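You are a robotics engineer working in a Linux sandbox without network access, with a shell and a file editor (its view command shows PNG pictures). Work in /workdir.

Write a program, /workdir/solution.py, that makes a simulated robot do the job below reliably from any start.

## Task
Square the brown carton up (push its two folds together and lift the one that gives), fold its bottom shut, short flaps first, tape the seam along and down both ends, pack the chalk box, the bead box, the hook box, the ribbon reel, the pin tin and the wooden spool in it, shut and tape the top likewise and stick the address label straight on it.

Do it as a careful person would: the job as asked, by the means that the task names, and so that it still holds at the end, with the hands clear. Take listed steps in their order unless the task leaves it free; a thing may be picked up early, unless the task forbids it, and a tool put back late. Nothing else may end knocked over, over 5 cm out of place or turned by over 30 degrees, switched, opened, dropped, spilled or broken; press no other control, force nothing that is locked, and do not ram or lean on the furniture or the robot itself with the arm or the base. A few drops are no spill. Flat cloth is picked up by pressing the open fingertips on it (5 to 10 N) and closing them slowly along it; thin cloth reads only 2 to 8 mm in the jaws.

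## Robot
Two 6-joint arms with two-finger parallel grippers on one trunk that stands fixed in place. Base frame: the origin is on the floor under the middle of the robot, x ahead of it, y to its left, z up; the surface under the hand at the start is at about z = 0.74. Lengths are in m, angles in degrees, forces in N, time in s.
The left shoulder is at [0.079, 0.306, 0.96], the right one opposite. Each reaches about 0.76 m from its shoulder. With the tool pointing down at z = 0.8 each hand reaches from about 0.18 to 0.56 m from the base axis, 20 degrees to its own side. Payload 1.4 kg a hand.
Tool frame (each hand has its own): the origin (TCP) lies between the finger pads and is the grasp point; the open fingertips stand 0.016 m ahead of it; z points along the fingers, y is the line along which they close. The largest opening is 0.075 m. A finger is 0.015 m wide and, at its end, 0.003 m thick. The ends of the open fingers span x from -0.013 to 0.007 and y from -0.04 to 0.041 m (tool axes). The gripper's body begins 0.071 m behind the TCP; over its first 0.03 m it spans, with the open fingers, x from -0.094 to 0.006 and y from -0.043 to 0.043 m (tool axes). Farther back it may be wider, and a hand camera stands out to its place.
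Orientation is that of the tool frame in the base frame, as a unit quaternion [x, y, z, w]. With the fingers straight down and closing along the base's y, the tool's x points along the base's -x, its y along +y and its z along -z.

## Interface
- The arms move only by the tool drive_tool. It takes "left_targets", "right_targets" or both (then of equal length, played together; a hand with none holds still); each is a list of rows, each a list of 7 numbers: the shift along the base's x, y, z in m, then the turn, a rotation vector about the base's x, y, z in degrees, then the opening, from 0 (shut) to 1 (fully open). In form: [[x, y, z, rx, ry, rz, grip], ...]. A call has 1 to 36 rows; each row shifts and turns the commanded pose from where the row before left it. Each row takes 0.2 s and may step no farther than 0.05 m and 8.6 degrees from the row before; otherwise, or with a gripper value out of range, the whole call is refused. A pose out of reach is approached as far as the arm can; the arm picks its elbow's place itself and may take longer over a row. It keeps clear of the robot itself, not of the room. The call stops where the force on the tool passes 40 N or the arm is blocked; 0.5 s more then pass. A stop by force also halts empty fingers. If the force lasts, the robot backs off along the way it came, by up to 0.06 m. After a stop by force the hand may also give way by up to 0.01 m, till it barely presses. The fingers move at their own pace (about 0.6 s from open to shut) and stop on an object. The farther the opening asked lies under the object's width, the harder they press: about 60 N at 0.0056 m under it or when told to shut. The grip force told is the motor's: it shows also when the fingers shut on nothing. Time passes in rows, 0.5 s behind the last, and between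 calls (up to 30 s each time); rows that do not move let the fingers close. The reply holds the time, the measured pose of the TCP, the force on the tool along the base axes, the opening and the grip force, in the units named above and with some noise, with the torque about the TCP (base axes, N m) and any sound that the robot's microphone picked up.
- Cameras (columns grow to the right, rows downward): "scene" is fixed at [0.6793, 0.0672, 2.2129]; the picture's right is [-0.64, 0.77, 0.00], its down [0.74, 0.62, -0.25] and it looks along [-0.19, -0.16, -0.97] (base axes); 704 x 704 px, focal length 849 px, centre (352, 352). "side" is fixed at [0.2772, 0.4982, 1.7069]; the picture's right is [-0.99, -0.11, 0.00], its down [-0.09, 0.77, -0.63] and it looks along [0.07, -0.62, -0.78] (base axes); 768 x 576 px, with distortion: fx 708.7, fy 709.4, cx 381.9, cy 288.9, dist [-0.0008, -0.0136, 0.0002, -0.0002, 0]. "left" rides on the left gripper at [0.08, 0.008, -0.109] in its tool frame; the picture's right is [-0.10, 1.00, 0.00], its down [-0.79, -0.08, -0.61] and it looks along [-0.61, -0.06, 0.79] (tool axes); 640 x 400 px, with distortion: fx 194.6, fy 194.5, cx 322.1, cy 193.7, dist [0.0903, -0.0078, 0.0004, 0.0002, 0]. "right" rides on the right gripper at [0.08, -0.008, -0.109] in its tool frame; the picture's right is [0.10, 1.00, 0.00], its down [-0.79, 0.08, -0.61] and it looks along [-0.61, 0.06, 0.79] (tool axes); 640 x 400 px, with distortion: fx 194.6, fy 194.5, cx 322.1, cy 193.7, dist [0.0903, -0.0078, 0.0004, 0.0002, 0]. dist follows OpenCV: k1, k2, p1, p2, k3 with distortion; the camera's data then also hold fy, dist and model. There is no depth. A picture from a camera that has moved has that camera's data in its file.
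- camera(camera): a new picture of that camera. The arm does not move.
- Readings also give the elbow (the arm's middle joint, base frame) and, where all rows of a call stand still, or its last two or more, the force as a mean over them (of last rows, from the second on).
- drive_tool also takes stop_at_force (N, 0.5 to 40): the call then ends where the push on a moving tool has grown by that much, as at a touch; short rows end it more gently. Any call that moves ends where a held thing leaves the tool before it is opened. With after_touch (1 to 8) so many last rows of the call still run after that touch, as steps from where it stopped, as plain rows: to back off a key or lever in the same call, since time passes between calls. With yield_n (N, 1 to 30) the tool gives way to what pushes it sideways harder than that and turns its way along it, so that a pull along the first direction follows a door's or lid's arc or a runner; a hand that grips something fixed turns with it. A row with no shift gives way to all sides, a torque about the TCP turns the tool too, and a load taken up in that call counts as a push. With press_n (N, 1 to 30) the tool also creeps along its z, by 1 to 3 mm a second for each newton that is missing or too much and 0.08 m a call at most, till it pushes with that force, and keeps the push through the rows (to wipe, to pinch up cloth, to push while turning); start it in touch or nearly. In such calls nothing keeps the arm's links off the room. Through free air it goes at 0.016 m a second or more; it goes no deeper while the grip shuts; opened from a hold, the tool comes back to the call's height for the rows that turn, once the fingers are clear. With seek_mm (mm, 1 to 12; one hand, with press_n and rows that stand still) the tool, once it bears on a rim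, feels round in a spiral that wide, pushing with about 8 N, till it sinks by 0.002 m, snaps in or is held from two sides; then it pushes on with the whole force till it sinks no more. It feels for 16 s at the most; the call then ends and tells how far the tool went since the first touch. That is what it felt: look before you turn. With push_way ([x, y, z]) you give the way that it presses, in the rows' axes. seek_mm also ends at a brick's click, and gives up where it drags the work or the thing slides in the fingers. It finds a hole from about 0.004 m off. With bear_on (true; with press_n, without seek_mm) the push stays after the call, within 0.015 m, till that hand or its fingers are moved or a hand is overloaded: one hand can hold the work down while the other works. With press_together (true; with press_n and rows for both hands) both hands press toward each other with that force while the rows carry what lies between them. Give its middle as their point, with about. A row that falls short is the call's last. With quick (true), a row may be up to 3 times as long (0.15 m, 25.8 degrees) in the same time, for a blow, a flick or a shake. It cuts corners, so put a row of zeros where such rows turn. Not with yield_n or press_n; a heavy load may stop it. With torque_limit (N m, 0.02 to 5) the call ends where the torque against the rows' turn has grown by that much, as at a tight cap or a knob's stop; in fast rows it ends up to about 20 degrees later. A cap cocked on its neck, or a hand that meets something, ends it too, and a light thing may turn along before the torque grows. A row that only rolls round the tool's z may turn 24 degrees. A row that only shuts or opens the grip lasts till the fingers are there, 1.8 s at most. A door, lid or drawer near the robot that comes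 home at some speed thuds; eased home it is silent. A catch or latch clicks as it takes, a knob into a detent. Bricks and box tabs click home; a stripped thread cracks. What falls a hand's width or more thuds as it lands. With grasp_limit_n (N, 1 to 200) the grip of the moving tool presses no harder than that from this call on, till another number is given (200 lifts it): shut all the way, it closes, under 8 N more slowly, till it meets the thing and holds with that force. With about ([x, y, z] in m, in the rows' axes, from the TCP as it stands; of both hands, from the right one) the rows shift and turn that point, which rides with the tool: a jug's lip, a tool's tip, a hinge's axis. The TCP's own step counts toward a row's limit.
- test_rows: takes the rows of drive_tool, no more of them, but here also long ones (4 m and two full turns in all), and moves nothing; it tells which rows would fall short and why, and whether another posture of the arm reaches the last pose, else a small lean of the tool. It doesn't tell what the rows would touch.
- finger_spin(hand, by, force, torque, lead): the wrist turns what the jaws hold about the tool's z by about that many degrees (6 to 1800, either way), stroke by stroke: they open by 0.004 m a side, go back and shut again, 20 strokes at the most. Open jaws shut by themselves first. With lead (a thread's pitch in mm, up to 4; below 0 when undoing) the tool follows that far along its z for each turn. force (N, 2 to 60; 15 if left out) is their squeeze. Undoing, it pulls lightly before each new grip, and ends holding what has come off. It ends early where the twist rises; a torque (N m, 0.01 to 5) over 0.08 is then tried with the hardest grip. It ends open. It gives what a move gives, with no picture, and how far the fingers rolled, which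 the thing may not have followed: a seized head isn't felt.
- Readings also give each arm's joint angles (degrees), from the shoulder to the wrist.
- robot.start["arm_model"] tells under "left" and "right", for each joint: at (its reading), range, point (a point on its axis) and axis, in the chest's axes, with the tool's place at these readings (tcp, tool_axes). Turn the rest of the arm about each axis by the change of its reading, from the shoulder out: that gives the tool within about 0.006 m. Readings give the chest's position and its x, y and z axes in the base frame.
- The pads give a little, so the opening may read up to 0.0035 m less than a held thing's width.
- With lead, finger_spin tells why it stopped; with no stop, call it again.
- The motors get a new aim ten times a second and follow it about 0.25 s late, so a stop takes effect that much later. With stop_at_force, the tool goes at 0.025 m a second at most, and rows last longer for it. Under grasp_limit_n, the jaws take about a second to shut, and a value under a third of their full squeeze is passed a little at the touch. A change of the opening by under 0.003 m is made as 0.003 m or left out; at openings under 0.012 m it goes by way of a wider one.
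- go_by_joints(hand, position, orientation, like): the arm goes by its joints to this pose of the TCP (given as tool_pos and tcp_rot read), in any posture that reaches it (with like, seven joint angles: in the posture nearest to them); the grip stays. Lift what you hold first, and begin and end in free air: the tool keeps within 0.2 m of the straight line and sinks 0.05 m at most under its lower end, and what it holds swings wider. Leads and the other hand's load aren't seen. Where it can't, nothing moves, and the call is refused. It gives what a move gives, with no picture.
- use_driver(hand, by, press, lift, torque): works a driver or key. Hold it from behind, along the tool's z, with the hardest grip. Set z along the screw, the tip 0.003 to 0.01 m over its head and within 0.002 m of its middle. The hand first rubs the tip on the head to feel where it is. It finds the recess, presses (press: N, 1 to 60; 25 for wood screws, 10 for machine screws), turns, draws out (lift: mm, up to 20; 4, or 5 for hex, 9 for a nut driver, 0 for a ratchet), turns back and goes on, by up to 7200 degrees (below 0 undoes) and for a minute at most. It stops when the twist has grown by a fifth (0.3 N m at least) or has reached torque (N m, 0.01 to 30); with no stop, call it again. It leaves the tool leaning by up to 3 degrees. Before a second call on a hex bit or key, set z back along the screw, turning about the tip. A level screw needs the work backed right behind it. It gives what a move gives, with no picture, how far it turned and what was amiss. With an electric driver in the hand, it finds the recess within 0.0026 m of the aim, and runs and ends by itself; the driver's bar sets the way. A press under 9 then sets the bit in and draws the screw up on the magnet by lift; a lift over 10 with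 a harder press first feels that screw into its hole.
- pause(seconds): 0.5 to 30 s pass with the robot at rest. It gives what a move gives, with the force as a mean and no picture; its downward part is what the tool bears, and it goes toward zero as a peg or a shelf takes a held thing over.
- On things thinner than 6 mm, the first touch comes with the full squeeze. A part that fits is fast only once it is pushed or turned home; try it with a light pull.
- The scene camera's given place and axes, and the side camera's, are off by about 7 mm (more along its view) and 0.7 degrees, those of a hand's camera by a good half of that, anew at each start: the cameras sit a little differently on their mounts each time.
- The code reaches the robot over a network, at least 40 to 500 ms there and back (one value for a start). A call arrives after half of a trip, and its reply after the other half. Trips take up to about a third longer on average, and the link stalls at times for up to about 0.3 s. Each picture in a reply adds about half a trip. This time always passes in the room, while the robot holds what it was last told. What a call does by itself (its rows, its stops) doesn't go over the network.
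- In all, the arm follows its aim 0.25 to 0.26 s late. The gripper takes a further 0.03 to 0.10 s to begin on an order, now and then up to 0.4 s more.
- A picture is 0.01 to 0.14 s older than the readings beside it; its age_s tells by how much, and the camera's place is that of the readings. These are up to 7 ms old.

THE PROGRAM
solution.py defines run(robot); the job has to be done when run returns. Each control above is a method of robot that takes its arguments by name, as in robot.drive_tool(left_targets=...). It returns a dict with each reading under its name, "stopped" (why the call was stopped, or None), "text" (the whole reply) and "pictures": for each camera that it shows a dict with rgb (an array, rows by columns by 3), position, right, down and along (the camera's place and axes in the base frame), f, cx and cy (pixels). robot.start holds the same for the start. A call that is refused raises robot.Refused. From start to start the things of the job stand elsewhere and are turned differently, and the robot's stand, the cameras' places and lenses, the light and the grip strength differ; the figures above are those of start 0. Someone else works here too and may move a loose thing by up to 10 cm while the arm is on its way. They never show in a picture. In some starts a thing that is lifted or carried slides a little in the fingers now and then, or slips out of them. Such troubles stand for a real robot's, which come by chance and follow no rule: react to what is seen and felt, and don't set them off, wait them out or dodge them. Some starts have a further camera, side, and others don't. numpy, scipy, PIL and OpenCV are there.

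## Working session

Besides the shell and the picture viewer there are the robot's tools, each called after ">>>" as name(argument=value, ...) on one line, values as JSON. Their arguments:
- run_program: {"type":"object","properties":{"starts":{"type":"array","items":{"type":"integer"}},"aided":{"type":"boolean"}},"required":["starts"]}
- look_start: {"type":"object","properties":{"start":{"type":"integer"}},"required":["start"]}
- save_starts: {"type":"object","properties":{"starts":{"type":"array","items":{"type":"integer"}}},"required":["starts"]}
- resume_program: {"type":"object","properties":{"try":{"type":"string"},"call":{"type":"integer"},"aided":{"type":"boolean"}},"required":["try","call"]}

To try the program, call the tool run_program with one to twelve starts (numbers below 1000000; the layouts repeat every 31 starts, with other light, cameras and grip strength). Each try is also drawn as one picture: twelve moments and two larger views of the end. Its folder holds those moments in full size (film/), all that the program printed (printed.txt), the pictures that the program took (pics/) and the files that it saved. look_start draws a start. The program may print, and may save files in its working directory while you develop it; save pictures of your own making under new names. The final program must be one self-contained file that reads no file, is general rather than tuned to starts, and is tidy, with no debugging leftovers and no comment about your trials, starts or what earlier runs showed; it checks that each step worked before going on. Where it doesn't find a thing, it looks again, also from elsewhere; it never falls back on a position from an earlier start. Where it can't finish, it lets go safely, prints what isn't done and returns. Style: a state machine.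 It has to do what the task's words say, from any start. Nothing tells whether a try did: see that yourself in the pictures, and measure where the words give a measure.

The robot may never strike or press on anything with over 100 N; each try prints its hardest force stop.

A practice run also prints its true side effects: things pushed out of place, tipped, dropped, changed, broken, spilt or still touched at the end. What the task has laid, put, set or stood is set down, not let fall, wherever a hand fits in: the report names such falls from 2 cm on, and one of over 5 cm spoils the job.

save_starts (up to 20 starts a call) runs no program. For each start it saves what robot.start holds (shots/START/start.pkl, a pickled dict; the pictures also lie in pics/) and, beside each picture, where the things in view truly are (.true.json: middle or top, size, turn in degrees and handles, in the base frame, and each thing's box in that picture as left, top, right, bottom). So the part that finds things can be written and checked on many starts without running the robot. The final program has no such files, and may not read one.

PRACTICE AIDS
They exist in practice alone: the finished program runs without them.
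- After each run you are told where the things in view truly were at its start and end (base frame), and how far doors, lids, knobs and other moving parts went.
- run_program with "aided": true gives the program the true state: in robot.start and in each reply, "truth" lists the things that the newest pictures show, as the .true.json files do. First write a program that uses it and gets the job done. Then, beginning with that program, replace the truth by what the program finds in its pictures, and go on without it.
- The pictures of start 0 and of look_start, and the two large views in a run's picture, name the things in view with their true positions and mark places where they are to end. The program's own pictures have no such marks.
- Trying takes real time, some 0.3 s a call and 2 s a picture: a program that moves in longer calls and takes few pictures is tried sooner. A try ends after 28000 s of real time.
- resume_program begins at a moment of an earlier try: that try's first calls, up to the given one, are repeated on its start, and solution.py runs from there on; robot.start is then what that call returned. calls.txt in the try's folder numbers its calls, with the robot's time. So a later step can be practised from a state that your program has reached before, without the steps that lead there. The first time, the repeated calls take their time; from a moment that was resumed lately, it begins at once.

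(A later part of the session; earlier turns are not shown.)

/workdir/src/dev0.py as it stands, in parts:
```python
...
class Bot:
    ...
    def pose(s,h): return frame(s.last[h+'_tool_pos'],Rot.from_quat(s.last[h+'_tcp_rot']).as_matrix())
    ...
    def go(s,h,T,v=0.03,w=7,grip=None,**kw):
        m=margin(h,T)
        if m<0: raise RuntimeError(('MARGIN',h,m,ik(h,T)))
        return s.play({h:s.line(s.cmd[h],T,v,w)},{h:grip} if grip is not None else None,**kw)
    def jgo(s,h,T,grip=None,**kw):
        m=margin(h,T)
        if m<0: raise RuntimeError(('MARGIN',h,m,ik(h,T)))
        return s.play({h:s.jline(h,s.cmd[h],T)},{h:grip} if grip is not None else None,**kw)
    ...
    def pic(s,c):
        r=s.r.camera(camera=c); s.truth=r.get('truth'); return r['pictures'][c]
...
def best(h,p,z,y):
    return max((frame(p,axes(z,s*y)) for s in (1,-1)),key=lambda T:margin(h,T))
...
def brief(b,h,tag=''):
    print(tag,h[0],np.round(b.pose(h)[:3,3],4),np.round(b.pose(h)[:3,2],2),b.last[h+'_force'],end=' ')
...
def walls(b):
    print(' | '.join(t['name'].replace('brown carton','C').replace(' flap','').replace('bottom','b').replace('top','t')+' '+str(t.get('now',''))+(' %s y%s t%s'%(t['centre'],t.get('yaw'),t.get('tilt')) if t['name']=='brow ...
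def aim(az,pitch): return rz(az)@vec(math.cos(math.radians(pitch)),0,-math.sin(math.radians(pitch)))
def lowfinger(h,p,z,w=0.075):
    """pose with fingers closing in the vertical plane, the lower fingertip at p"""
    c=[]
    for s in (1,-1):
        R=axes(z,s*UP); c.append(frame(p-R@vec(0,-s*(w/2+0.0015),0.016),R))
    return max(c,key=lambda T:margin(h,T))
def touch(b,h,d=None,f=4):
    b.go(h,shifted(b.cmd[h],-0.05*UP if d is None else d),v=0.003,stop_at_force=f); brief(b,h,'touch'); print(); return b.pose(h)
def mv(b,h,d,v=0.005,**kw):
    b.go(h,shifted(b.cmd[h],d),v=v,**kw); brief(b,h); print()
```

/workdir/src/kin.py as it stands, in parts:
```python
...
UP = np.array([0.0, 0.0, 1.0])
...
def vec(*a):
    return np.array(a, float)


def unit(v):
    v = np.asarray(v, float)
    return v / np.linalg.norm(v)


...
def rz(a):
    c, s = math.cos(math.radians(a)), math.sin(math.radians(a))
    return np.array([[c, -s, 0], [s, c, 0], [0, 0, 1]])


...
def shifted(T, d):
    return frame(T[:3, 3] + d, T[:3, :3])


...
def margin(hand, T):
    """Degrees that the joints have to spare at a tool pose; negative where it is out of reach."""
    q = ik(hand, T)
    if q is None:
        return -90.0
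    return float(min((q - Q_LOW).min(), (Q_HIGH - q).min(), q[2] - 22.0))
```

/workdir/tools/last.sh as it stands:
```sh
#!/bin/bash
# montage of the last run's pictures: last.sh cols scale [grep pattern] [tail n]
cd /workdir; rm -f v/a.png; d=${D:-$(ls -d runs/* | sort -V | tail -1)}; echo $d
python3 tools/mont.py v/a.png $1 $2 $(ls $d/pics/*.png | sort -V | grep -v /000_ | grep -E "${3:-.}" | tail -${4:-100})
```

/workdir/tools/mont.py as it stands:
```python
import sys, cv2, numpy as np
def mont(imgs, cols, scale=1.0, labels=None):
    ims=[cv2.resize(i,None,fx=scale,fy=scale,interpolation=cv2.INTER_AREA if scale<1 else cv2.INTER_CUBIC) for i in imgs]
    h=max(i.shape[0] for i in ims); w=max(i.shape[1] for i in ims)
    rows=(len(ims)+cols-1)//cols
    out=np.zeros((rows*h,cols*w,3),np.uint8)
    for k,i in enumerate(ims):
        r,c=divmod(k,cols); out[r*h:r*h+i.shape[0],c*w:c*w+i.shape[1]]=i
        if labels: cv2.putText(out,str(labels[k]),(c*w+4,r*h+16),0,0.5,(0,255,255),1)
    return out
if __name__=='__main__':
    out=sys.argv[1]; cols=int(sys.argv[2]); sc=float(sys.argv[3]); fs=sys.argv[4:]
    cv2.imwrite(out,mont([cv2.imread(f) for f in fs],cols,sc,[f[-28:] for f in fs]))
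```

>>> resume_program(try="015_start16", call=7, aided=true)

```text
start 16: the program ran to its end; ended at 39 s after 17 calls; force stops 0; side effects: np carton left bottom is still touched; np gun is still touched; picture: runs/019_start16/film.png
truly, at the start (base frame, m): brown carton middle [0.431, -0.122, 0.742], turned -86.0 degrees; chalk box middle [0.266, 0.022, 0.752], turned -166.0 degrees; brown carton inside top [0.387, -0.125, 0.818], turned -86.0 degrees; bead box middle [0.279, 0.111, 0.757], turned 15.0 degrees; hook box middle [0.496, 0.079, 0.75], turned 34.0 degrees; ribbon reel middle [0.31, 0.235, 0.754], turned 18.0 degrees; pin tin middle [0.382, 0.17, 0.753], turned -86.0 degrees; wooden spool middle [0.418, 0.228, 0.76], turned -174.0 degrees; address label middle [0.594, 0.14, 0.815], turned -86.0 degrees; brown carton left bottom flap middle [0.344, -0.093, 0.748], turned to 0.0 degrees (shut 90.0, open 0.0); brown carton front bottom flap middle [0.343, -0.128, 0.742], turned to 0.0 degrees (shut 90.0, open 0.0); spool rod middle [0.377, 0.305, 0.794], turned -86.0 degrees; brown carton left wall middle [0.429, -0.087, 0.748], turned to 2.0 degrees (shut 90.0, open 0.0); brown carton back bottom flap middle [0.353, -0.278, 0.751], turned to 0.0 degrees (shut 90.0, open 0.0); cone holder middle [0.284, 0.294, 0.757], turned -86.0 degrees; spool rod middle [0.418, 0.308, 0.794], turned -86.0 degrees
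truly, at the end (base frame, m): brown carton middle [0.441, -0.124, 0.742], turned -87.0 degrees; chalk box middle [0.266, 0.022, 0.752], turned -166.0 degrees; brown carton inside top [0.397, -0.126, 0.819], turned -87.0 degrees; bead box middle [0.279, 0.111, 0.757], turned 15.0 degrees; hook box middle [0.496, 0.079, 0.75], turned 34.0 degrees; ribbon reel middle [0.31, 0.235, 0.754], turned 18.0 degrees; pin tin middle [0.382, 0.17, 0.753], turned -86.0 degrees; wooden spool middle [0.418, 0.228, 0.76], turned -174.0 degrees; address label middle [0.594, 0.14, 0.815], turned -86.0 degrees; brown carton front bottom flap middle [0.353, -0.128, 0.742], turned to -0.0 degrees (shut 90.0, open 0.0); brown carton left bottom flap middle [0.355, -0.093, 0.748], turned to 0.4 degrees (shut 90.0, open 0.0); brown carton right bottom flap middle [0.365, -0.313, 0.744], turned to -0.0 degrees (shut 90.0, open 0.0); brown carton left wall middle [0.44, -0.089, 0.748], turned to 2.0 degrees (shut 90.0, open 0.0); brown carton right wall middle [0.45, -0.309, 0.744], turned to 2.0 degrees (shut 90.0, open 0.0); brown carton back bottom flap middle [0.359, -0.278, 0.751], turned to 0.0 degrees (shut 90.0, open 0.0); brown carton back wall middle [0.448, -0.274, 0.751], turned to 178.0 degrees (shut 90.0, open 0.0)
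truly, parts that move: brown carton left bottom flap turns from 90 (shut) to 0 (open) degrees: 0 at the start, 0 to 0.4 on the way, 0.4 at the end; brown carton front bottom flap turns from 90 (shut) to 0 (open) degrees: 0 at the start, 0 to 0 on the way, -0 at the end; brown carton left wall turns from 90 (shut) to 0 (open) degrees: 2 at the start, 2 to 2 on the way, 2 at the end; brown carton back bottom flap turns from 90 (shut) to 0 (open) degrees: 0 at the start, 0 to 0 on the way, 0 at the end; brown carton right wall turns from 90 (shut) to 0 (open) degrees: 2 at the start, 2 to 2 on the way, 2 at the end; brown carton right bottom flap turns from 90 (shut) to 0 (open) degrees: -0 at the start, -0 to -0 on the way, -0 at the end; brown carton back wall turns from 90 (shut) to 0 (open) degrees: 178 at the start, 178 to 178 on the way, 178 at the end
19.938383479837086 47.26861562300988
STOP stopped in row 5 (right hand  touch r [ 0.3837 -0.3972  0.8047] [ 0.13  0.73 -0.67] [-0.4, -0.2, 2.5] 
STOP stopped in row 10 (left hand  touch l [ 0.3035 -0.1534  0.7822] [ 0.72 -0.19 -0.66] [-1.1, -0.2, 1.2] 
 l [ 0.3043 -0.1536  0.7909] [ 0.72 -0.19 -0.66] [-0.6, -0.8, 0.0] 
 l [ 0.3035 -0.1523  0.7899] [ 0.72 -0.19 -0.67] [0.3, -3.5, 0.1] 
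 l [ 0.3266 -0.149   0.7928] [ 0.73 -0.19 -0.66] [0.0, 1.7, 0.6] 
C  [0.441, -0.124, 0.742] y-87.0 t0 | C front b -0.0 | C left b 0.4 | C right b -0.0 | C right wall 2.0 | C left wall 2.0 | C back b 0.0 | C back wall 178.0
STOP stopped in row 3 (left hand)  touch l [ 0.3288 -0.1508  0.793 ] [ 0.73 -0.19 -0.66] [-0.1, 2.2, 1.1] 
C  [0.441, -0.124, 0.742] y-87.0 t0 | C front b -0.0 | C left b 0.4 | C right b -0.0 | C left wall 2.0 | C right wall 2.0 | C back b 0.0 | C back wall 178.0
```

```bash
cd /workdir; tools/last.sh 2 1 . 4
```

```text
runs/019_start16
```

View /workdir/v/a.png

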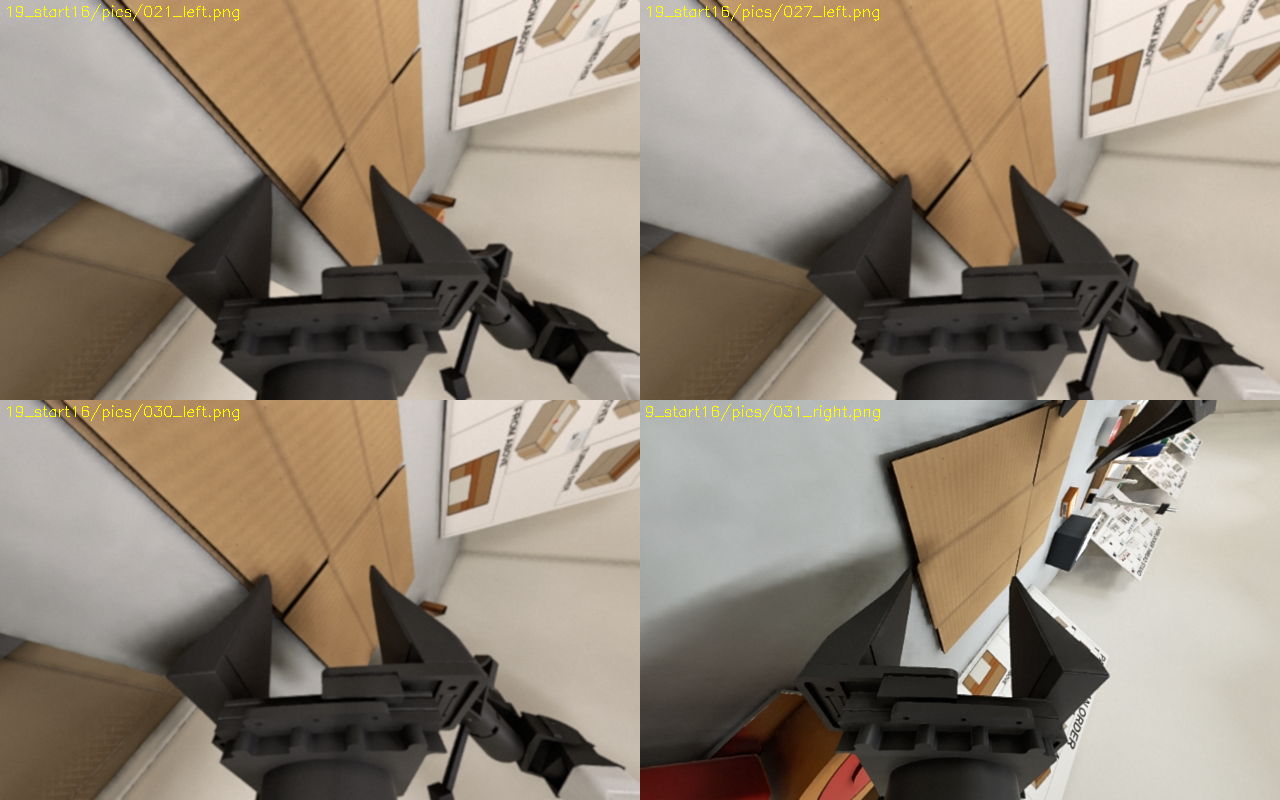

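```bash
cd /workdir; cat > solution.py <<'E'
import sys; sys.path.insert(0,'/workdir/src')
from dev0 import *
def run(robot):
    b=Bot(robot)
    c=vec(0.431,-0.122,0.74); e=rz(-86)@vec(1,0,0); f=np.cross(UP,e)
    b.go('right',shifted(b.cmd['right'],0.10*UP))
    b.go('left',shifted(b.cmd['left'],0.08*UP),grip=1)
    z=aim(85,63); TR=best('right',c+0.285*e-0.05*f+0.03*UP-0.016*z,z,e)
    TL=lowfinger('left',c+0.02*e-0.143*f+0.03*UP,aim(-15,42))
    b.jgo('right',shifted(TR,0.05*UP)); b.go('right',TR); PR=touch(b,'right')
    b.jgo('left',shifted(TL,0.05*UP)); b.go('left',TL); PL=touch(b,'left')
    mv(b,'left',0.004*UP+0.008*f)
    for i in range(5):
        mv(b,'left',0.004*f+0.7*UP*(PL[2,3]+0.0055-b.pose('left')[2,3]))
    b.pic('left'); walls(b)
    touch(b,'left',-0.02*UP+0.005*f); mv(b,'left',-0.008*UP); b.pic('left'); walls(b)
    mv(b,'right',-0.022*e+0.001*UP); b.pic('right'); walls(b)
    for i in range(3):
        mv(b,'right',-(0.003+0.002*i)*e+0.015*UP); b.pic('right'); walls(b)
E
```

```text
(no output)
```

>>> resume_program(try="015_start16", call=7, aided=true)

```text
start 16: the program ran to its end; ended at 50 s after 26 calls; force stops 0; side effects: np carton front bottom is still touched; picture: runs/020_start16/film.png
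truly, at the start (base frame, m): brown carton middle [0.431, -0.122, 0.742], turned -86.0 degrees; chalk box middle [0.266, 0.022, 0.752], turned -166.0 degrees; brown carton inside top [0.387, -0.125, 0.818], turned -86.0 degrees; bead box middle [0.279, 0.111, 0.757], turned 15.0 degrees; hook box middle [0.496, 0.079, 0.75], turned 34.0 degrees; ribbon reel middle [0.31, 0.235, 0.754], turned 18.0 degrees; pin tin middle [0.382, 0.17, 0.753], turned -86.0 degrees; wooden spool middle [0.418, 0.228, 0.76], turned -174.0 degrees; address label middle [0.594, 0.14, 0.815], turned -86.0 degrees; brown carton left bottom flap middle [0.344, -0.093, 0.748], turned to 0.0 degrees (shut 90.0, open 0.0); brown carton front bottom flap middle [0.343, -0.128, 0.742], turned to 0.0 degrees (shut 90.0, open 0.0); spool rod middle [0.377, 0.305, 0.794], turned -86.0 degrees; brown carton left wall middle [0.429, -0.087, 0.748], turned to 2.0 degrees (shut 90.0, open 0.0); brown carton back bottom flap middle [0.353, -0.278, 0.751], turned to 0.0 degrees (shut 90.0, open 0.0); cone holder middle [0.284, 0.294, 0.757], turned -86.0 degrees; spool rod middle [0.418, 0.308, 0.794], turned -86.0 degrees
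truly, at the end (base frame, m): brown carton middle [0.458, -0.12, 0.742], turned -94.0 degrees; chalk box middle [0.266, 0.022, 0.752], turned -166.0 degrees; brown carton inside top [0.413, -0.117, 0.819], turned -94.0 degrees; bead box middle [0.279, 0.111, 0.757], turned 15.0 degrees; hook box middle [0.496, 0.079, 0.75], turned 34.0 degrees; ribbon reel middle [0.31, 0.235, 0.754], turned 18.0 degrees; pin tin middle [0.382, 0.17, 0.753], turned -86.0 degrees; wooden spool middle [0.418, 0.228, 0.76], turned -174.0 degrees; address label middle [0.594, 0.14, 0.815], turned -86.0 degrees; brown carton front bottom flap middle [0.369, -0.115, 0.742], turned to -0.0 degrees (shut 90.0, open 0.0); brown carton left bottom flap middle [0.375, -0.08, 0.748], turned to 0.3 degrees (shut 90.0, open 0.0); brown carton right wall middle [0.446, -0.305, 0.744], turned to 2.0 degrees (shut 90.0, open 0.0); brown carton right bottom flap middle [0.361, -0.3, 0.744], turned to -0.0 degrees (shut 90.0, open 0.0); brown carton back bottom flap middle [0.36, -0.264, 0.751], turned to 0.0 degrees (shut 90.0, open 0.0); brown carton back wall middle [0.448, -0.27, 0.751], turned to 178.0 degrees (shut 90.0, open 0.0); brown carton left wall middle [0.46, -0.085, 0.748], turned to 2.0 degrees (shut 90.0, open 0.0)
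truly, parts that move: brown carton left bottom flap turns from 90 (shut) to 0 (open) degrees: 0 at the start, 0 to 0.4 on the way, 0.3 at the end; brown carton front bottom flap turns from 90 (shut) to 0 (open) degrees: 0 at the start, 0 to 0 on the way, -0 at the end; brown carton left wall turns from 90 (shut) to 0 (open) degrees: 2 at the start, 2 to 2 on the way, 2 at the end; brown carton back bottom flap turns from 90 (shut) to 0 (open) degrees: 0 at the start, 0 to 0 on the way, 0 at the end; brown carton right wall turns from 90 (shut) to 0 (open) degrees: 2 at the start, 2 to 2 on the way, 2 at the end; brown carton right bottom flap turns from 90 (shut) to 0 (open) degrees: -0 at the start, -0 to -0 on the way, -0 at the end; brown carton back wall turns from 90 (shut) to 0 (open) degrees: 178 at the start, 178 to 178 on the way, 178 at the end
STOP stopped in row 14 (right han  touch r [ 0.3999 -0.4179  0.7527] [ 0.04  0.45 -0.89] [1.2, -0.6, 1.6] 
STOP stopped in row 12 (left hand  touch l [ 0.3035 -0.1532  0.7814] [ 0.73 -0.19 -0.66] [-0.7, -2.3, 1.9] 
 l [ 0.3116 -0.1503  0.7825] [ 0.73 -0.19 -0.66] [-0.6, 1.2, 0.0] 
 l [ 0.315  -0.1499  0.7839] [ 0.72 -0.19 -0.67] [-1.0, 0.3, -0.3] 
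 l [ 0.3197 -0.1507  0.7871] [ 0.72 -0.19 -0.67] [-0.4, 0.2, -0.4] 
 l [ 0.3233 -0.1486  0.7869] [ 0.72 -0.19 -0.67] [0.1, -1.5, -2.2] 
 l [ 0.3267 -0.1482  0.7875] [ 0.72 -0.19 -0.67] [-0.1, -1.5, -2.1] 
 l [ 0.3312 -0.1478  0.7878] [ 0.72 -0.19 -0.67] [-1.0, 2.2, -0.4] 
C  [0.455, -0.12, 0.742] y-93.0 t0 | C front b -0.0 | C left b 0.3 | C right wall 2.0 | C right b -0.0 | C back b 0.0 | C left wall 2.0
STOP stopped in row 4 (left hand)  touch l [ 0.3335 -0.1491  0.7851] [ 0.72 -0.19 -0.66] [-0.8, -0.8, 1.7] 
 l [ 0.3335 -0.1488  0.7833] [ 0.73 -0.18 -0.65] [-3.4, 3.6, 6.1] 
C  [0.458, -0.12, 0.742] y-94.0 t0 | C front b -0.0 | C left b 0.3 | C right wall 2.0 | C right b -0.0 | C back b 0.0 | C left wall 2.0
 r [ 0.3992 -0.401   0.7528] [ 0.04  0.43 -0.9 ] [0.6, -3.9, 4.8] 
C  [0.458, -0.12, 0.742] y-94.0 t0 | C front b -0.0 | C left b 0.3 | C right wall 2.0 | C right b -0.0 | C back b 0.0 | C left wall 2.0 | C back wall 178.0
 r [ 0.3973 -0.3949  0.7667] [ 0.03  0.44 -0.9 ] [0.2, -0.1, -0.4] 
C  [0.458, -0.12, 0.742] y-94.0 t0 | C front b -0.0 | C left b 0.3 | C right wall 2.0 | C right b -0.0 | C back b 0.0 | C back wall 178.0 | C left wall 2.0
 r [ 0.3976 -0.3895  0.7827] [ 0.04  0.44 -0.9 ] [0.0, -0.1, -0.9] 
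C  [0.458, -0.12, 0.742] y-94.0 t0 | C front b -0.0 | C left b 0.3 | C right wall 2.0 | C right b -0.0 | C back b 0.0 | C back wall 178.0 | C left wall 2.0
 r [ 0.3976 -0.383   0.7977] [ 0.04  0.44 -0.9 ] [1.5, -1.6, -0.6] 
C  [0.458, -0.12, 0.742] y-94.0 t0 | C front b -0.0 | C left b 0.3 | C right wall 2.0 | C right b -0.0 | C back b 0.0 | C back wall 178.0 | C left wall 2.0
```

```bash
cd /workdir; tools/last.sh 2 0.9 . 6
```

```text
runs/020_start16
```

View /workdir/v/a.png

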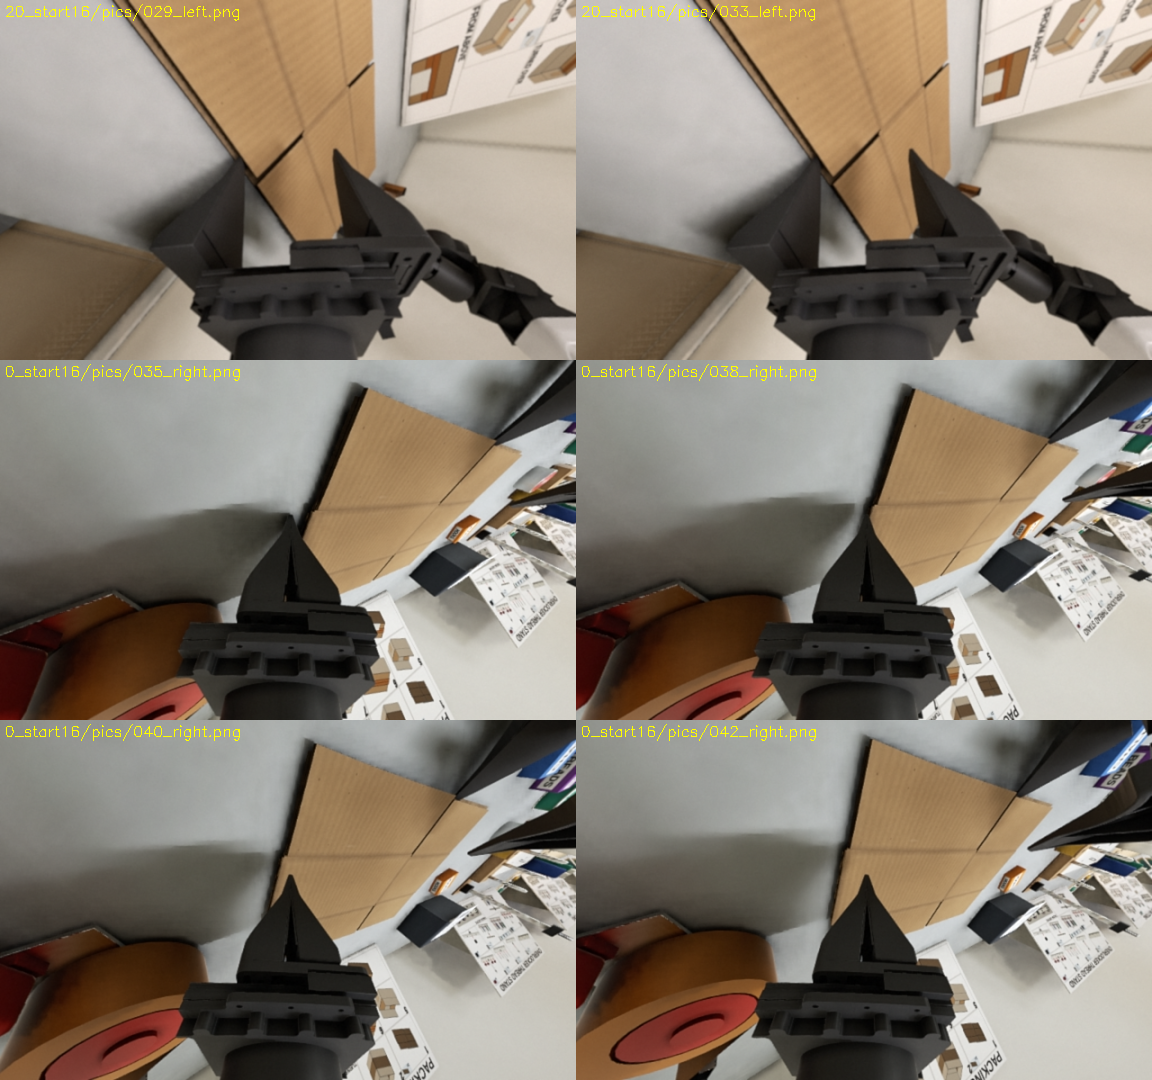

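```bash
cd /workdir; tail -14 runs/020_start16/calls.txt | tr '\n' ';'; cat > solution.py <<'E'
import sys; sys.path.insert(0,'/workdir/src')
from dev0 import *
def run(robot):
    b=Bot(robot)
    e=rz(-94)@vec(1,0,0); f=np.cross(UP,e)
    mv(b,'left',-0.008*UP)
    mv(b,'right',-0.018*e+0.002*UP+0.004*f); b.pic('right'); walls(b)
    for i in range(4):
        mv(b,'right',-(0.002+0.002*i)*e+0.013*UP,v=0.003); b.pic('right'); walls(b)
E
```

```text
20 37.5 s drive_tool;21 38.5 s drive_tool;22 38.7 s camera;23 40.5 s drive_tool;24 41.6 s drive_tool;25 41.9 s camera;26 43.8 s drive_tool;27 44.0 s camera;28 45.7 s drive_tool;29 46.0 s camera;30 47.7 s drive_tool;31 47.9 s camera;32 49.6 s drive_tool;33 49.9 s camera;
```

>>> resume_program(try="020_start16", call=26, aided=true)

```text
start 16: the program ran to its end; ended at 56 s after 11 calls; force stops 0; side effects: np carton front bottom is still touched; np carton right is still touched; picture: runs/021_start16/film.png
truly, at the start (base frame, m): brown carton middle [0.431, -0.122, 0.742], turned -86.0 degrees; chalk box middle [0.266, 0.022, 0.752], turned -166.0 degrees; brown carton inside top [0.387, -0.125, 0.818], turned -86.0 degrees; bead box middle [0.279, 0.111, 0.757], turned 15.0 degrees; hook box middle [0.496, 0.079, 0.75], turned 34.0 degrees; ribbon reel middle [0.31, 0.235, 0.754], turned 18.0 degrees; pin tin middle [0.382, 0.17, 0.753], turned -86.0 degrees; wooden spool middle [0.418, 0.228, 0.76], turned -174.0 degrees; address label middle [0.594, 0.14, 0.815], turned -86.0 degrees; brown carton left bottom flap middle [0.344, -0.093, 0.748], turned to 0.0 degrees (shut 90.0, open 0.0); brown carton front bottom flap middle [0.343, -0.128, 0.742], turned to 0.0 degrees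 (shut 90.0, open 0.0); spool rod middle [0.377, 0.305, 0.794], turned -86.0 degrees; brown carton left wall middle [0.429, -0.087, 0.748], turned to 2.0 degrees (shut 90.0, open 0.0); brown carton back bottom flap middle [0.353, -0.278, 0.751], turned to 0.0 degrees (shut 90.0, open 0.0); cone holder middle [0.284, 0.294, 0.757], turned -86.0 degrees; spool rod middle [0.418, 0.308, 0.794], turned -86.0 degrees
truly, at the end (base frame, m): brown carton middle [0.464, -0.11, 0.744], turned -91.0 degrees; chalk box middle [0.266, 0.022, 0.752], turned -166.0 degrees; brown carton inside top [0.418, -0.109, 0.82], turned -91.0 degrees; bead box middle [0.279, 0.111, 0.757], turned 15.0 degrees; hook box middle [0.496, 0.079, 0.75], turned 34.0 degrees; ribbon reel middle [0.31, 0.235, 0.754], turned 18.0 degrees; pin tin middle [0.382, 0.17, 0.753], turned -86.0 degrees; wooden spool middle [0.418, 0.228, 0.76], turned -174.0 degrees; address label middle [0.594, 0.14, 0.815], turned -86.0 degrees; brown carton front bottom flap middle [0.376, -0.109, 0.742], turned to 0.4 degrees (shut 90.0, open 0.0); brown carton left bottom flap middle [0.38, -0.069, 0.771], turned to 0.3 degrees (shut 90.0, open 0.0); brown carton right wall middle [0.461, -0.292, 0.769], turned to 19.5 degrees (shut 90.0, open 0.0); brown carton right bottom flap middle [0.376, -0.29, 0.767], turned to -0.0 degrees (shut 90.0, open 0.0); brown carton back bottom flap middle [0.372, -0.25, 0.796], turned to 0.0 degrees (shut 90.0, open 0.0); brown carton back wall middle [0.461, -0.251, 0.798], turned to 160.5 degrees (shut 90.0, open 0.0); brown carton left wall middle [0.464, -0.07, 0.773], turned to 19.5 degrees (shut 90.0, open 0.0)
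truly, parts that move: brown carton left bottom flap turns from 90 (shut) to 0 (open) degrees: 0 at the start, 0 to 0.4 on the way, 0.3 at the end; brown carton front bottom flap turns from 90 (shut) to 0 (open) degrees: 0 at the start, 0 to 0.4 on the way, 0.4 at the end; brown carton left wall turns from 90 (shut) to 0 (open) degrees: 2 at the start, 2 to 19.5 on the way, 19.5 at the end; brown carton back bottom flap turns from 90 (shut) to 0 (open) degrees: 0 at the start, 0 to 0 on the way, 0 at the end; brown carton right wall turns from 90 (shut) to 0 (open) degrees: 2 at the start, 2 to 19.5 on the way, 19.5 at the end; brown carton right bottom flap turns from 90 (shut) to 0 (open) degrees: -0 at the start, -0 to -0 on the way, -0 at the end; brown carton back wall turns from 90 (shut) to 0 (open) degrees: 178 at the start, 160.5 to 178 on the way, 160.5 at the end
 l [ 0.3352 -0.1496  0.7817] [ 0.75 -0.18 -0.63] [-4.4, 1.6, 10.3] 
 r [ 0.4051 -0.3869  0.7536] [ 0.04  0.42 -0.91] [1.6, -5.9, 1.2] 
C  [0.462, -0.118, 0.742] y-93.0 t0 | C front b -0.0 | C left b 0.3 | C right wall 2.0 | C right b -0.0 | C back wall 178.0 | C back b 0.0 | C left wall 2.0
 r [ 0.4077 -0.3852  0.7628] [ 0.05  0.41 -0.91] [1.1, -3.4, -1.2] 
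C  [0.463, -0.117, 0.742] y-92.0 t0 | C front b -0.0 | C left b 0.3 | C right wall 5.3 | C right b -0.0 | C back wall 174.7 | C back b 0.0 | C left wall 5.3
 r [ 0.4103 -0.3825  0.7754] [ 0.06  0.41 -0.91] [1.5, -3.6, -1.9] 
C  [0.464, -0.115, 0.742] y-92.0 t0 | C front b -0.0 | C left b 0.3 | C right wall 10.2 | C right b -0.0 | C back b 0.0 | C back wall 169.8 | C left wall 10.2
 r [ 0.4124 -0.3782  0.789 ] [ 0.06  0.41 -0.91] [1.5, -4.1, -1.0] 
C  [0.464, -0.113, 0.743] y-92.0 t1 | C front b -0.0 | C left b 0.3 | C right wall 14.8 | C right b -0.0 | C back b 0.0 | C back wall 165.2 | C left wall 14.8
 r [ 0.4151 -0.3712  0.8013] [ 0.07  0.39 -0.92] [1.7, -5.5, -1.1] 
C  [0.464, -0.11, 0.744] y-91.0 t1 | C front b 0.4 | C left b 0.3 | C right wall 19.5 | C right b -0.0 | C back b 0.0 | C back wall 160.5 | C left wall 19.5
```

```bash
cd /workdir; tools/last.sh 2 0.8 . 4
```

```text
runs/021_start16
```

View /workdir/v/a.png

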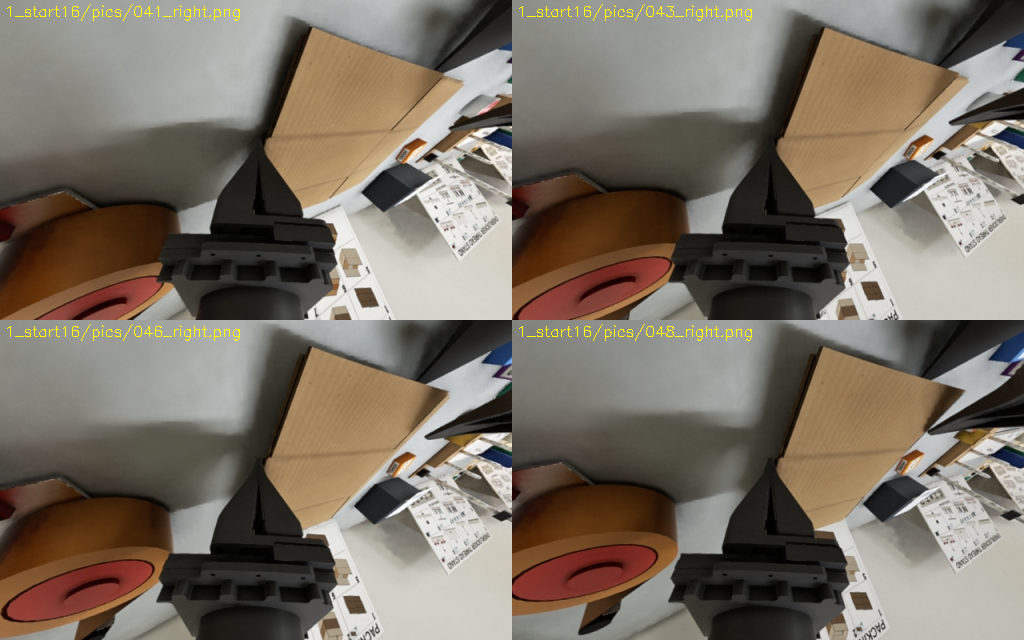

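```bash
cd /workdir
tail -3 runs/021_start16/calls.txt | tr '\n' ';'; cat > solution.py <<'E'
import sys; sys.path.insert(0,'/workdir/src')
from dev0 import *
def run(robot):
    b=Bot(robot)
    e=rz(-91)@vec(1,0,0); f=np.cross(UP,e); c=vec(0.464,-0.11,0.74)
    mv(b,'right',0.025*e-0.01*UP); b.pic('right'); walls(b)
    mv(b,'left',0.01*UP); mv(b,'left',-0.06*f); mv(b,'left',0.08*UP,v=0.03); b.pic('left'); walls(b)
    z=aim(-70,55); TL=best('left',c-0.135*e+0.03*UP-0.016*z,z,e)
    b.jgo('left',shifted(TL,0.08*UP),grip=0); b.go('left',TL); PL=touch(b,'left'); b.pic('left'); walls(b)
E
```

```text
35 53.2 s camera;36 55.3 s drive_tool;37 55.6 s camera;
```

>>> resume_program(try="021_start16", call=36, aided=true)

```text
start 16: the program crashed; ended at 61 s after 4 calls; force stops 0; side effects: none; picture: runs/022_start16/film.png
truly, at the start (base frame, m): brown carton middle [0.431, -0.122, 0.742], turned -86.0 degrees; chalk box middle [0.266, 0.022, 0.752], turned -166.0 degrees; brown carton inside top [0.387, -0.125, 0.818], turned -86.0 degrees; bead box middle [0.279, 0.111, 0.757], turned 15.0 degrees; hook box middle [0.496, 0.079, 0.75], turned 34.0 degrees; ribbon reel middle [0.31, 0.235, 0.754], turned 18.0 degrees; pin tin middle [0.382, 0.17, 0.753], turned -86.0 degrees; wooden spool middle [0.418, 0.228, 0.76], turned -174.0 degrees; address label middle [0.594, 0.14, 0.815], turned -86.0 degrees; brown carton left bottom flap middle [0.344, -0.093, 0.748], turned to 0.0 degrees (shut 90.0, open 0.0); brown carton front bottom flap middle [0.343, -0.128, 0.742], turned to 0.0 degrees (shut 90.0, open 0.0); spool rod middle [0.377, 0.305, 0.794], turned -86.0 degrees; brown carton left wall middle [0.429, -0.087, 0.748],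 turned to 2.0 degrees (shut 90.0, open 0.0); brown carton back bottom flap middle [0.353, -0.278, 0.751], turned to 0.0 degrees (shut 90.0, open 0.0); cone holder middle [0.284, 0.294, 0.757], turned -86.0 degrees; spool rod middle [0.418, 0.308, 0.794], turned -86.0 degrees
truly, at the end (base frame, m): brown carton middle [0.464, -0.11, 0.742], turned -91.0 degrees; chalk box middle [0.266, 0.022, 0.752], turned -166.0 degrees; brown carton inside top [0.42, -0.109, 0.819], turned -91.0 degrees; bead box middle [0.279, 0.111, 0.757], turned 15.0 degrees; hook box middle [0.496, 0.079, 0.75], turned 34.0 degrees; ribbon reel middle [0.31, 0.235, 0.754], turned 18.0 degrees; pin tin middle [0.382, 0.17, 0.753], turned -86.0 degrees; wooden spool middle [0.418, 0.228, 0.76], turned -174.0 degrees; address label middle [0.594, 0.14, 0.815], turned -86.0 degrees; brown carton front bottom flap middle [0.376, -0.109, 0.742], turned to -0.0 degrees (shut 90.0, open 0.0); brown carton left bottom flap middle [0.38, -0.074, 0.748], turned to 0.3 degrees (shut 90.0, open 0.0); brown carton right bottom flap middle [0.376, -0.294, 0.744], turned to -0.0 degrees (shut 90.0, open 0.0); brown carton right wall middle [0.461, -0.295, 0.744], turned to 2.0 degrees (shut 90.0, open 0.0); brown carton back bottom flap middle [0.373, -0.259, 0.751], turned to 0.0 degrees (shut 90.0, open 0.0); brown carton back wall middle [0.462, -0.26, 0.751], turned to 178.0 degrees (shut 90.0, open 0.0); brown carton left wall middle [0.465, -0.075, 0.748], turned to 2.0 degrees (shut 90.0, open 0.0)
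truly, parts that move: brown carton left bottom flap turns from 90 (shut) to 0 (open) degrees: 0 at the start, 0 to 0.3 on the way, 0.3 at the end; brown carton front bottom flap turns from 90 (shut) to 0 (open) degrees: 0 at the start, 0 to 0.4 on the way, -0 at the end; brown carton left wall turns from 90 (shut) to 0 (open) degrees: 2 at the start, 2 to 19.5 on the way, 2 at the end; brown carton back bottom flap turns from 90 (shut) to 0 (open) degrees: 0 at the start, 0 to 0 on the way, 0 at the end; brown carton right wall turns from 90 (shut) to 0 (open) degrees: 2 at the start, 2 to 19.5 on the way, 2 at the end; brown carton right bottom flap turns from 90 (shut) to 0 (open) degrees: -0 at the start, -0 to -0 on the way, -0 at the end; brown carton back wall turns from 90 (shut) to 0 (open) degrees: 178 at the start, 160.5 to 178 on the way, 178 at the end
 r [ 0.4046 -0.3839  0.7981] [ 0.04  0.44 -0.9 ] [-2.0, 0.3, 0.1] 
C  [0.464, -0.11, 0.742] y-91.0 t0 | C front b -0.0 | C left b 0.3 | C right b -0.0 | C right wall 2.0 | C back b 0.0 | C left wall 2.0 | C back wall 178.0
 l [ 0.3356 -0.1475  0.7818] [ 0.74 -0.18 -0.65] [-0.1, 0.8, 1.8] 
Traceback (most recent call last):
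  File "solution.py", line 7, in run
    mv(b,'left',0.01*UP); mv(b,'left',-0.06*f); mv(b,'left',0.08*UP,v=0.03); b.pic('left'); walls(b)
                          ~~^^^^^^^^^^^^^^^^^^
  File "/workdir/src/dev0.py", line 99, in mv
    b.go(h,shifted(b.cmd[h],d),v=v,**kw); brief(b,h); print()
    ~~~~^^^^^^^^^^^^^^^^^^^^^^^^^^^^^^^^
  File "/workdir/src/dev0.py", line 43, in go
    return s.play({h:s.line(s.cmd[h],T,v,w)},{h:grip} if grip is not None else None,**kw)
           ~~~~~~^^^^^^^^^^^^^^^^^^^^^^^^^^^^^^^^^^^^^^^^^^^^^^^^^^^^^^^^^^^^^^^^^^^^^^^^
  File "/workdir/src/dev0.py", line 24, in play
    if short: raise RuntimeError(short)
              ^^^^^^^^^^^^^^^^^^^^^^^^^
RuntimeError: ["left hand out of reach, approached as far as the arm can: row 7 (row 7: the arm would meet the robot's body; short by 0.005 m and 0.0 degrees)"]
```

```bash
cd /workdir
cat >> src/dev0.py <<'E'
def carton(b,cam='scene'):
    b.pic(cam); t=[t for t in b.truth if t['name']=='brown carton'][0]
    e=rz(t['yaw'])@vec(1,0,0); return vec(*t['centre'][:2],0.74),e,np.cross(UP,e)
def tiptool(h,p,z,y): return best(h,np.asarray(p)-0.016*unit(z),z,y)
def arc(B,e,th,r=0.15): return B+r*(math.cos(math.radians(th))*e+math.sin(math.radians(th))*UP)
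E
cat > solution.py <<'E'
import sys; sys.path.insert(0,'/workdir/src')
from dev0 import *
def run(robot):
    b=Bot(robot)
    c=vec(0.431,-0.122,0.74); e=rz(-86)@vec(1,0,0); f=np.cross(UP,e)
    b.go('right',shifted(b.cmd['right'],0.10*UP))
    b.go('left',shifted(b.cmd['left'],0.06*UP))
    z=unit(-UP+0.58*f+0.3*e)
    TL=tiptool('left',c+0.025*e-0.150*f+0.03*UP,z,f); print(margin('left',TL))
    b.jgo('left',shifted(TL,0.03*UP)); b.go('left',TL); PL=touch(b,'left')
    mv(b,'left',0.006*UP+0.004*f)
    for i in range(4):
        mv(b,'left',0.004*f+0.7*UP*(PL[2,3]+0.006-b.pose('left')[2,3]))
    b.pic('left'); walls(b)
    touch(b,'left',-0.02*UP+0.005*f); mv(b,'left',-0.010*UP); c,e,f=carton(b,'left'); walls(b)
    z=aim(85,63); TR=tiptool('right',c+0.283*e-0.04*f+0.03*UP,z,e)
    b.jgo('right',shifted(TR,0.03*UP)); b.go('right',TR); PR=touch(b,'right')
    mv(b,'left',-0.008*UP)
    mv(b,'right',-0.032*e+0.002*UP); b.pic('right'); walls(b)
    T0=b.cmd['right']; B=vec(0,0,0)
    for th in (10,20,30,45,60):
        b.go('right',shifted(T0,arc(B,e,th)-arc(B,e,2)),v=0.004); brief(b,'right'); b.pic('left'); walls(b)
E
```

```text
(no output)
```

>>> resume_program(try="015_start16", call=7, aided=true)

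```text
start 16: the program ran to its end; ended at 56 s after 30 calls; force stops 0; side effects: np carton front bottom is still touched; np carton right is still touched; picture: runs/023_start16/film.png
truly, at the start (base frame, m): brown carton middle [0.431, -0.122, 0.742], turned -86.0 degrees; chalk box middle [0.266, 0.022, 0.752], turned -166.0 degrees; brown carton inside top [0.387, -0.125, 0.818], turned -86.0 degrees; bead box middle [0.279, 0.111, 0.757], turned 15.0 degrees; hook box middle [0.496, 0.079, 0.75], turned 34.0 degrees; ribbon reel middle [0.31, 0.235, 0.754], turned 18.0 degrees; pin tin middle [0.382, 0.17, 0.753], turned -86.0 degrees; wooden spool middle [0.418, 0.228, 0.76], turned -174.0 degrees; address label middle [0.594, 0.14, 0.815], turned -86.0 degrees; brown carton left bottom flap middle [0.344, -0.093, 0.748], turned to 0.0 degrees (shut 90.0, open 0.0); brown carton front bottom flap middle [0.343, -0.128, 0.742], turned to 0.0 degrees (shut 90.0, open 0.0); spool rod middle [0.377, 0.305, 0.794], turned -86.0 degrees; brown carton left wall middle [0.429, -0.087, 0.748], turned to 2.0 degrees (shut 90.0, open 0.0); brown carton back bottom flap middle [0.353, -0.278, 0.751], turned to 0.0 degrees (shut 90.0, open 0.0); cone holder middle [0.284, 0.294, 0.757], turned -86.0 degrees; spool rod middle [0.418, 0.308, 0.794], turned -86.0 degrees
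truly, at the end (base frame, m): brown carton middle [0.444, -0.115, 0.743], turned -87.0 degrees; chalk box middle [0.266, 0.022, 0.752], turned -166.0 degrees; brown carton inside top [0.398, -0.117, 0.819], turned -87.0 degrees; bead box middle [0.279, 0.111, 0.757], turned 15.0 degrees; hook box middle [0.496, 0.079, 0.75], turned 34.0 degrees; ribbon reel middle [0.31, 0.235, 0.754], turned 18.0 degrees; pin tin middle [0.382, 0.17, 0.753], turned -86.0 degrees; wooden spool middle [0.418, 0.228, 0.76], turned -174.0 degrees; address label middle [0.594, 0.14, 0.815], turned -86.0 degrees; brown carton front bottom flap middle [0.356, -0.119, 0.742], turned to 1.8 degrees (shut 90.0, open 0.0); brown carton right wall middle [0.451, -0.265, 0.809], turned to 58.9 degrees (shut 90.0, open 0.0); brown carton right bottom flap middle [0.366, -0.269, 0.806], turned to -0.0 degrees (shut 90.0, open 0.0); brown carton left bottom flap middle [0.354, -0.047, 0.808], turned to 0.4 degrees (shut 90.0, open 0.0); brown carton back wall middle [0.445, -0.192, 0.875], turned to 121.1 degrees (shut 90.0, open 0.0); brown carton back bottom flap middle [0.356, -0.197, 0.873], turned to 0.0 degrees (shut 90.0, open 0.0); brown carton right top flap middle [0.536, -0.26, 0.811], turned to -0.0 degrees (shut 90.0, open 0.0)
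truly, parts that move: brown carton left bottom flap turns from 90 (shut) to 0 (open) degrees: 0 at the start, 0 to 0.4 on the way, 0.4 at the end; brown carton front bottom flap turns from 90 (shut) to 0 (open) degrees: 0 at the start, 0 to 1.8 on the way, 1.8 at the end; brown carton left wall turns from 90 (shut) to 0 (open) degrees: 2 at the start, 2 to 27.1 on the way, 27.1 at the end; brown carton back bottom flap turns from 90 (shut) to 0 (open) degrees: 0 at the start, 0 to 0 on the way, 0 at the end; brown carton right wall turns from 90 (shut) to 0 (open) degrees: 2 at the start, 2 to 58.9 on the way, 58.9 at the end; brown carton right bottom flap turns from 90 (shut) to 0 (open) degrees: -0 at the start, -0 to -0 on the way, -0 at the end; brown carton back wall turns from 90 (shut) to 0 (open) degrees: 178 at the start, 121.1 to 178 on the way, 121.1 at the end; brown carton right top flap turns from 90 (shut) to 0 (open) degrees: -0 at the start, -0 to -0 on the way, -0 at the end
57.7827322652205
STOP stopped in row 12 (left hand  touch l [ 0.2761 -0.1534  0.7568] [ 0.51 -0.22 -0.83] [-0.9, 0.1, 2.0] 
 l [ 0.2803 -0.1523  0.7607] [ 0.51 -0.22 -0.83] [1.0, -2.7, -1.5] 
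 l [ 0.2846 -0.152   0.7619] [ 0.51 -0.22 -0.83] [-0.6, 0.2, 0.2] 
 l [ 0.2881 -0.1523  0.7636] [ 0.51 -0.22 -0.83] [0.8, 2.4, -0.9] 
 l [ 0.2917 -0.1531  0.765 ] [ 0.51 -0.22 -0.83] [-1.7, 1.5, -0.2] 
 l [ 0.2961 -0.1526  0.7632] [ 0.51 -0.22 -0.83] [-0.4, 2.4, 0.7] 
C  [0.439, -0.122, 0.742] y-88.0 t0 | C front b -0.0 | C left b 0.4 | C back b 0.0 | C left wall 2.0 | C right wall 2.0 | C back wall 178.0
STOP stopped in row 3 (left hand)  touch l [ 0.2972 -0.152   0.7603] [ 0.51 -0.22 -0.83] [-0.7, -0.5, 2.5] 
 l [ 0.2968 -0.1509  0.7574] [ 0.52 -0.21 -0.83] [-4.5, 1.8, 9.6] 
C  [0.441, -0.122, 0.742] y-89.0 t0 | C front b -0.0 | C left b 0.4 | C back b 0.0 | C left wall 2.0 | C right wall 2.0 | C back wall 178.0
STOP stopped in row 12 (right han  touch r [ 0.4038 -0.4125  0.7551] [ 0.03  0.45 -0.89] [-0.9, -0.3, 1.9] 
 l [ 0.2977 -0.151   0.7575] [ 0.54 -0.21 -0.82] [-3.8, -0.2, 9.9] 
 r [ 0.4082 -0.3901  0.7533] [ 0.05  0.42 -0.91] [2.1, -5.8, 1.5] 
C  [0.443, -0.119, 0.742] y-88.0 t0 | C front b -0.0 | C left b 0.4 | C right b -0.0 | C back wall 178.0 | C back b 0.0 | C left wall 2.0
 r [ 0.4104 -0.3879  0.7713] [ 0.06  0.42 -0.91] [1.5, -2.1, -2.0] C  [0.443, -0.118, 0.742] y-88.0 t0 | C front b -0.0 | C left b 0.4 | C right b -0.0 | C back wall 171.3 | C back b 0.0 | C left wall 8.7
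 r [ 0.4114 -0.3816  0.7976] [ 0.06  0.42 -0.91] [2.0, -3.7, -2.5] C  [0.444, -0.116, 0.746] y-87.0 t2 | C front b -0.0 | C left b 0.4 | C right wall 17.7 | C right b -0.0 | C back wall 162.3 | C back b 0.0 | C left wall 17.7
 r [ 0.4123 -0.3711  0.8203] [ 0.06  0.41 -0.91] [1.7, -3.1, -0.9] C  [0.444, -0.115, 0.745] y-87.0 t2 | C front b -0.0 | C left b 0.4 | C right wall 27.1 | C right b -0.0 | C back wall 152.9 | C back b 0.0 | C left wall 27.1
 r [ 0.4121 -0.3469  0.852 ] [ 0.06  0.41 -0.91] [0.9, -4.1, 1.1] C  [0.444, -0.115, 0.743] y-87.0 t1 | C front b 0.9 | C left b 0.4 | C right wall 42.9 | C right b -0.0 | C back wall 137.1 | C back b 0.0 | C right t -0.0
 r [ 0.408  -0.3141  0.8779] [ 0.06  0.41 -0.91] [2.3, -3.9, 1.4] C  [0.444, -0.115, 0.743] y-87.0 t2 | C front b 1.8 | C right wall 58.9 | C right b -0.0 | C left b 0.4 | C back wall 121.1 | C back b 0.0 | C right t -0.0
```

```bash
cd /workdir; tools/last.sh 2 0.8 . 8
```

```text
runs/023_start16
```

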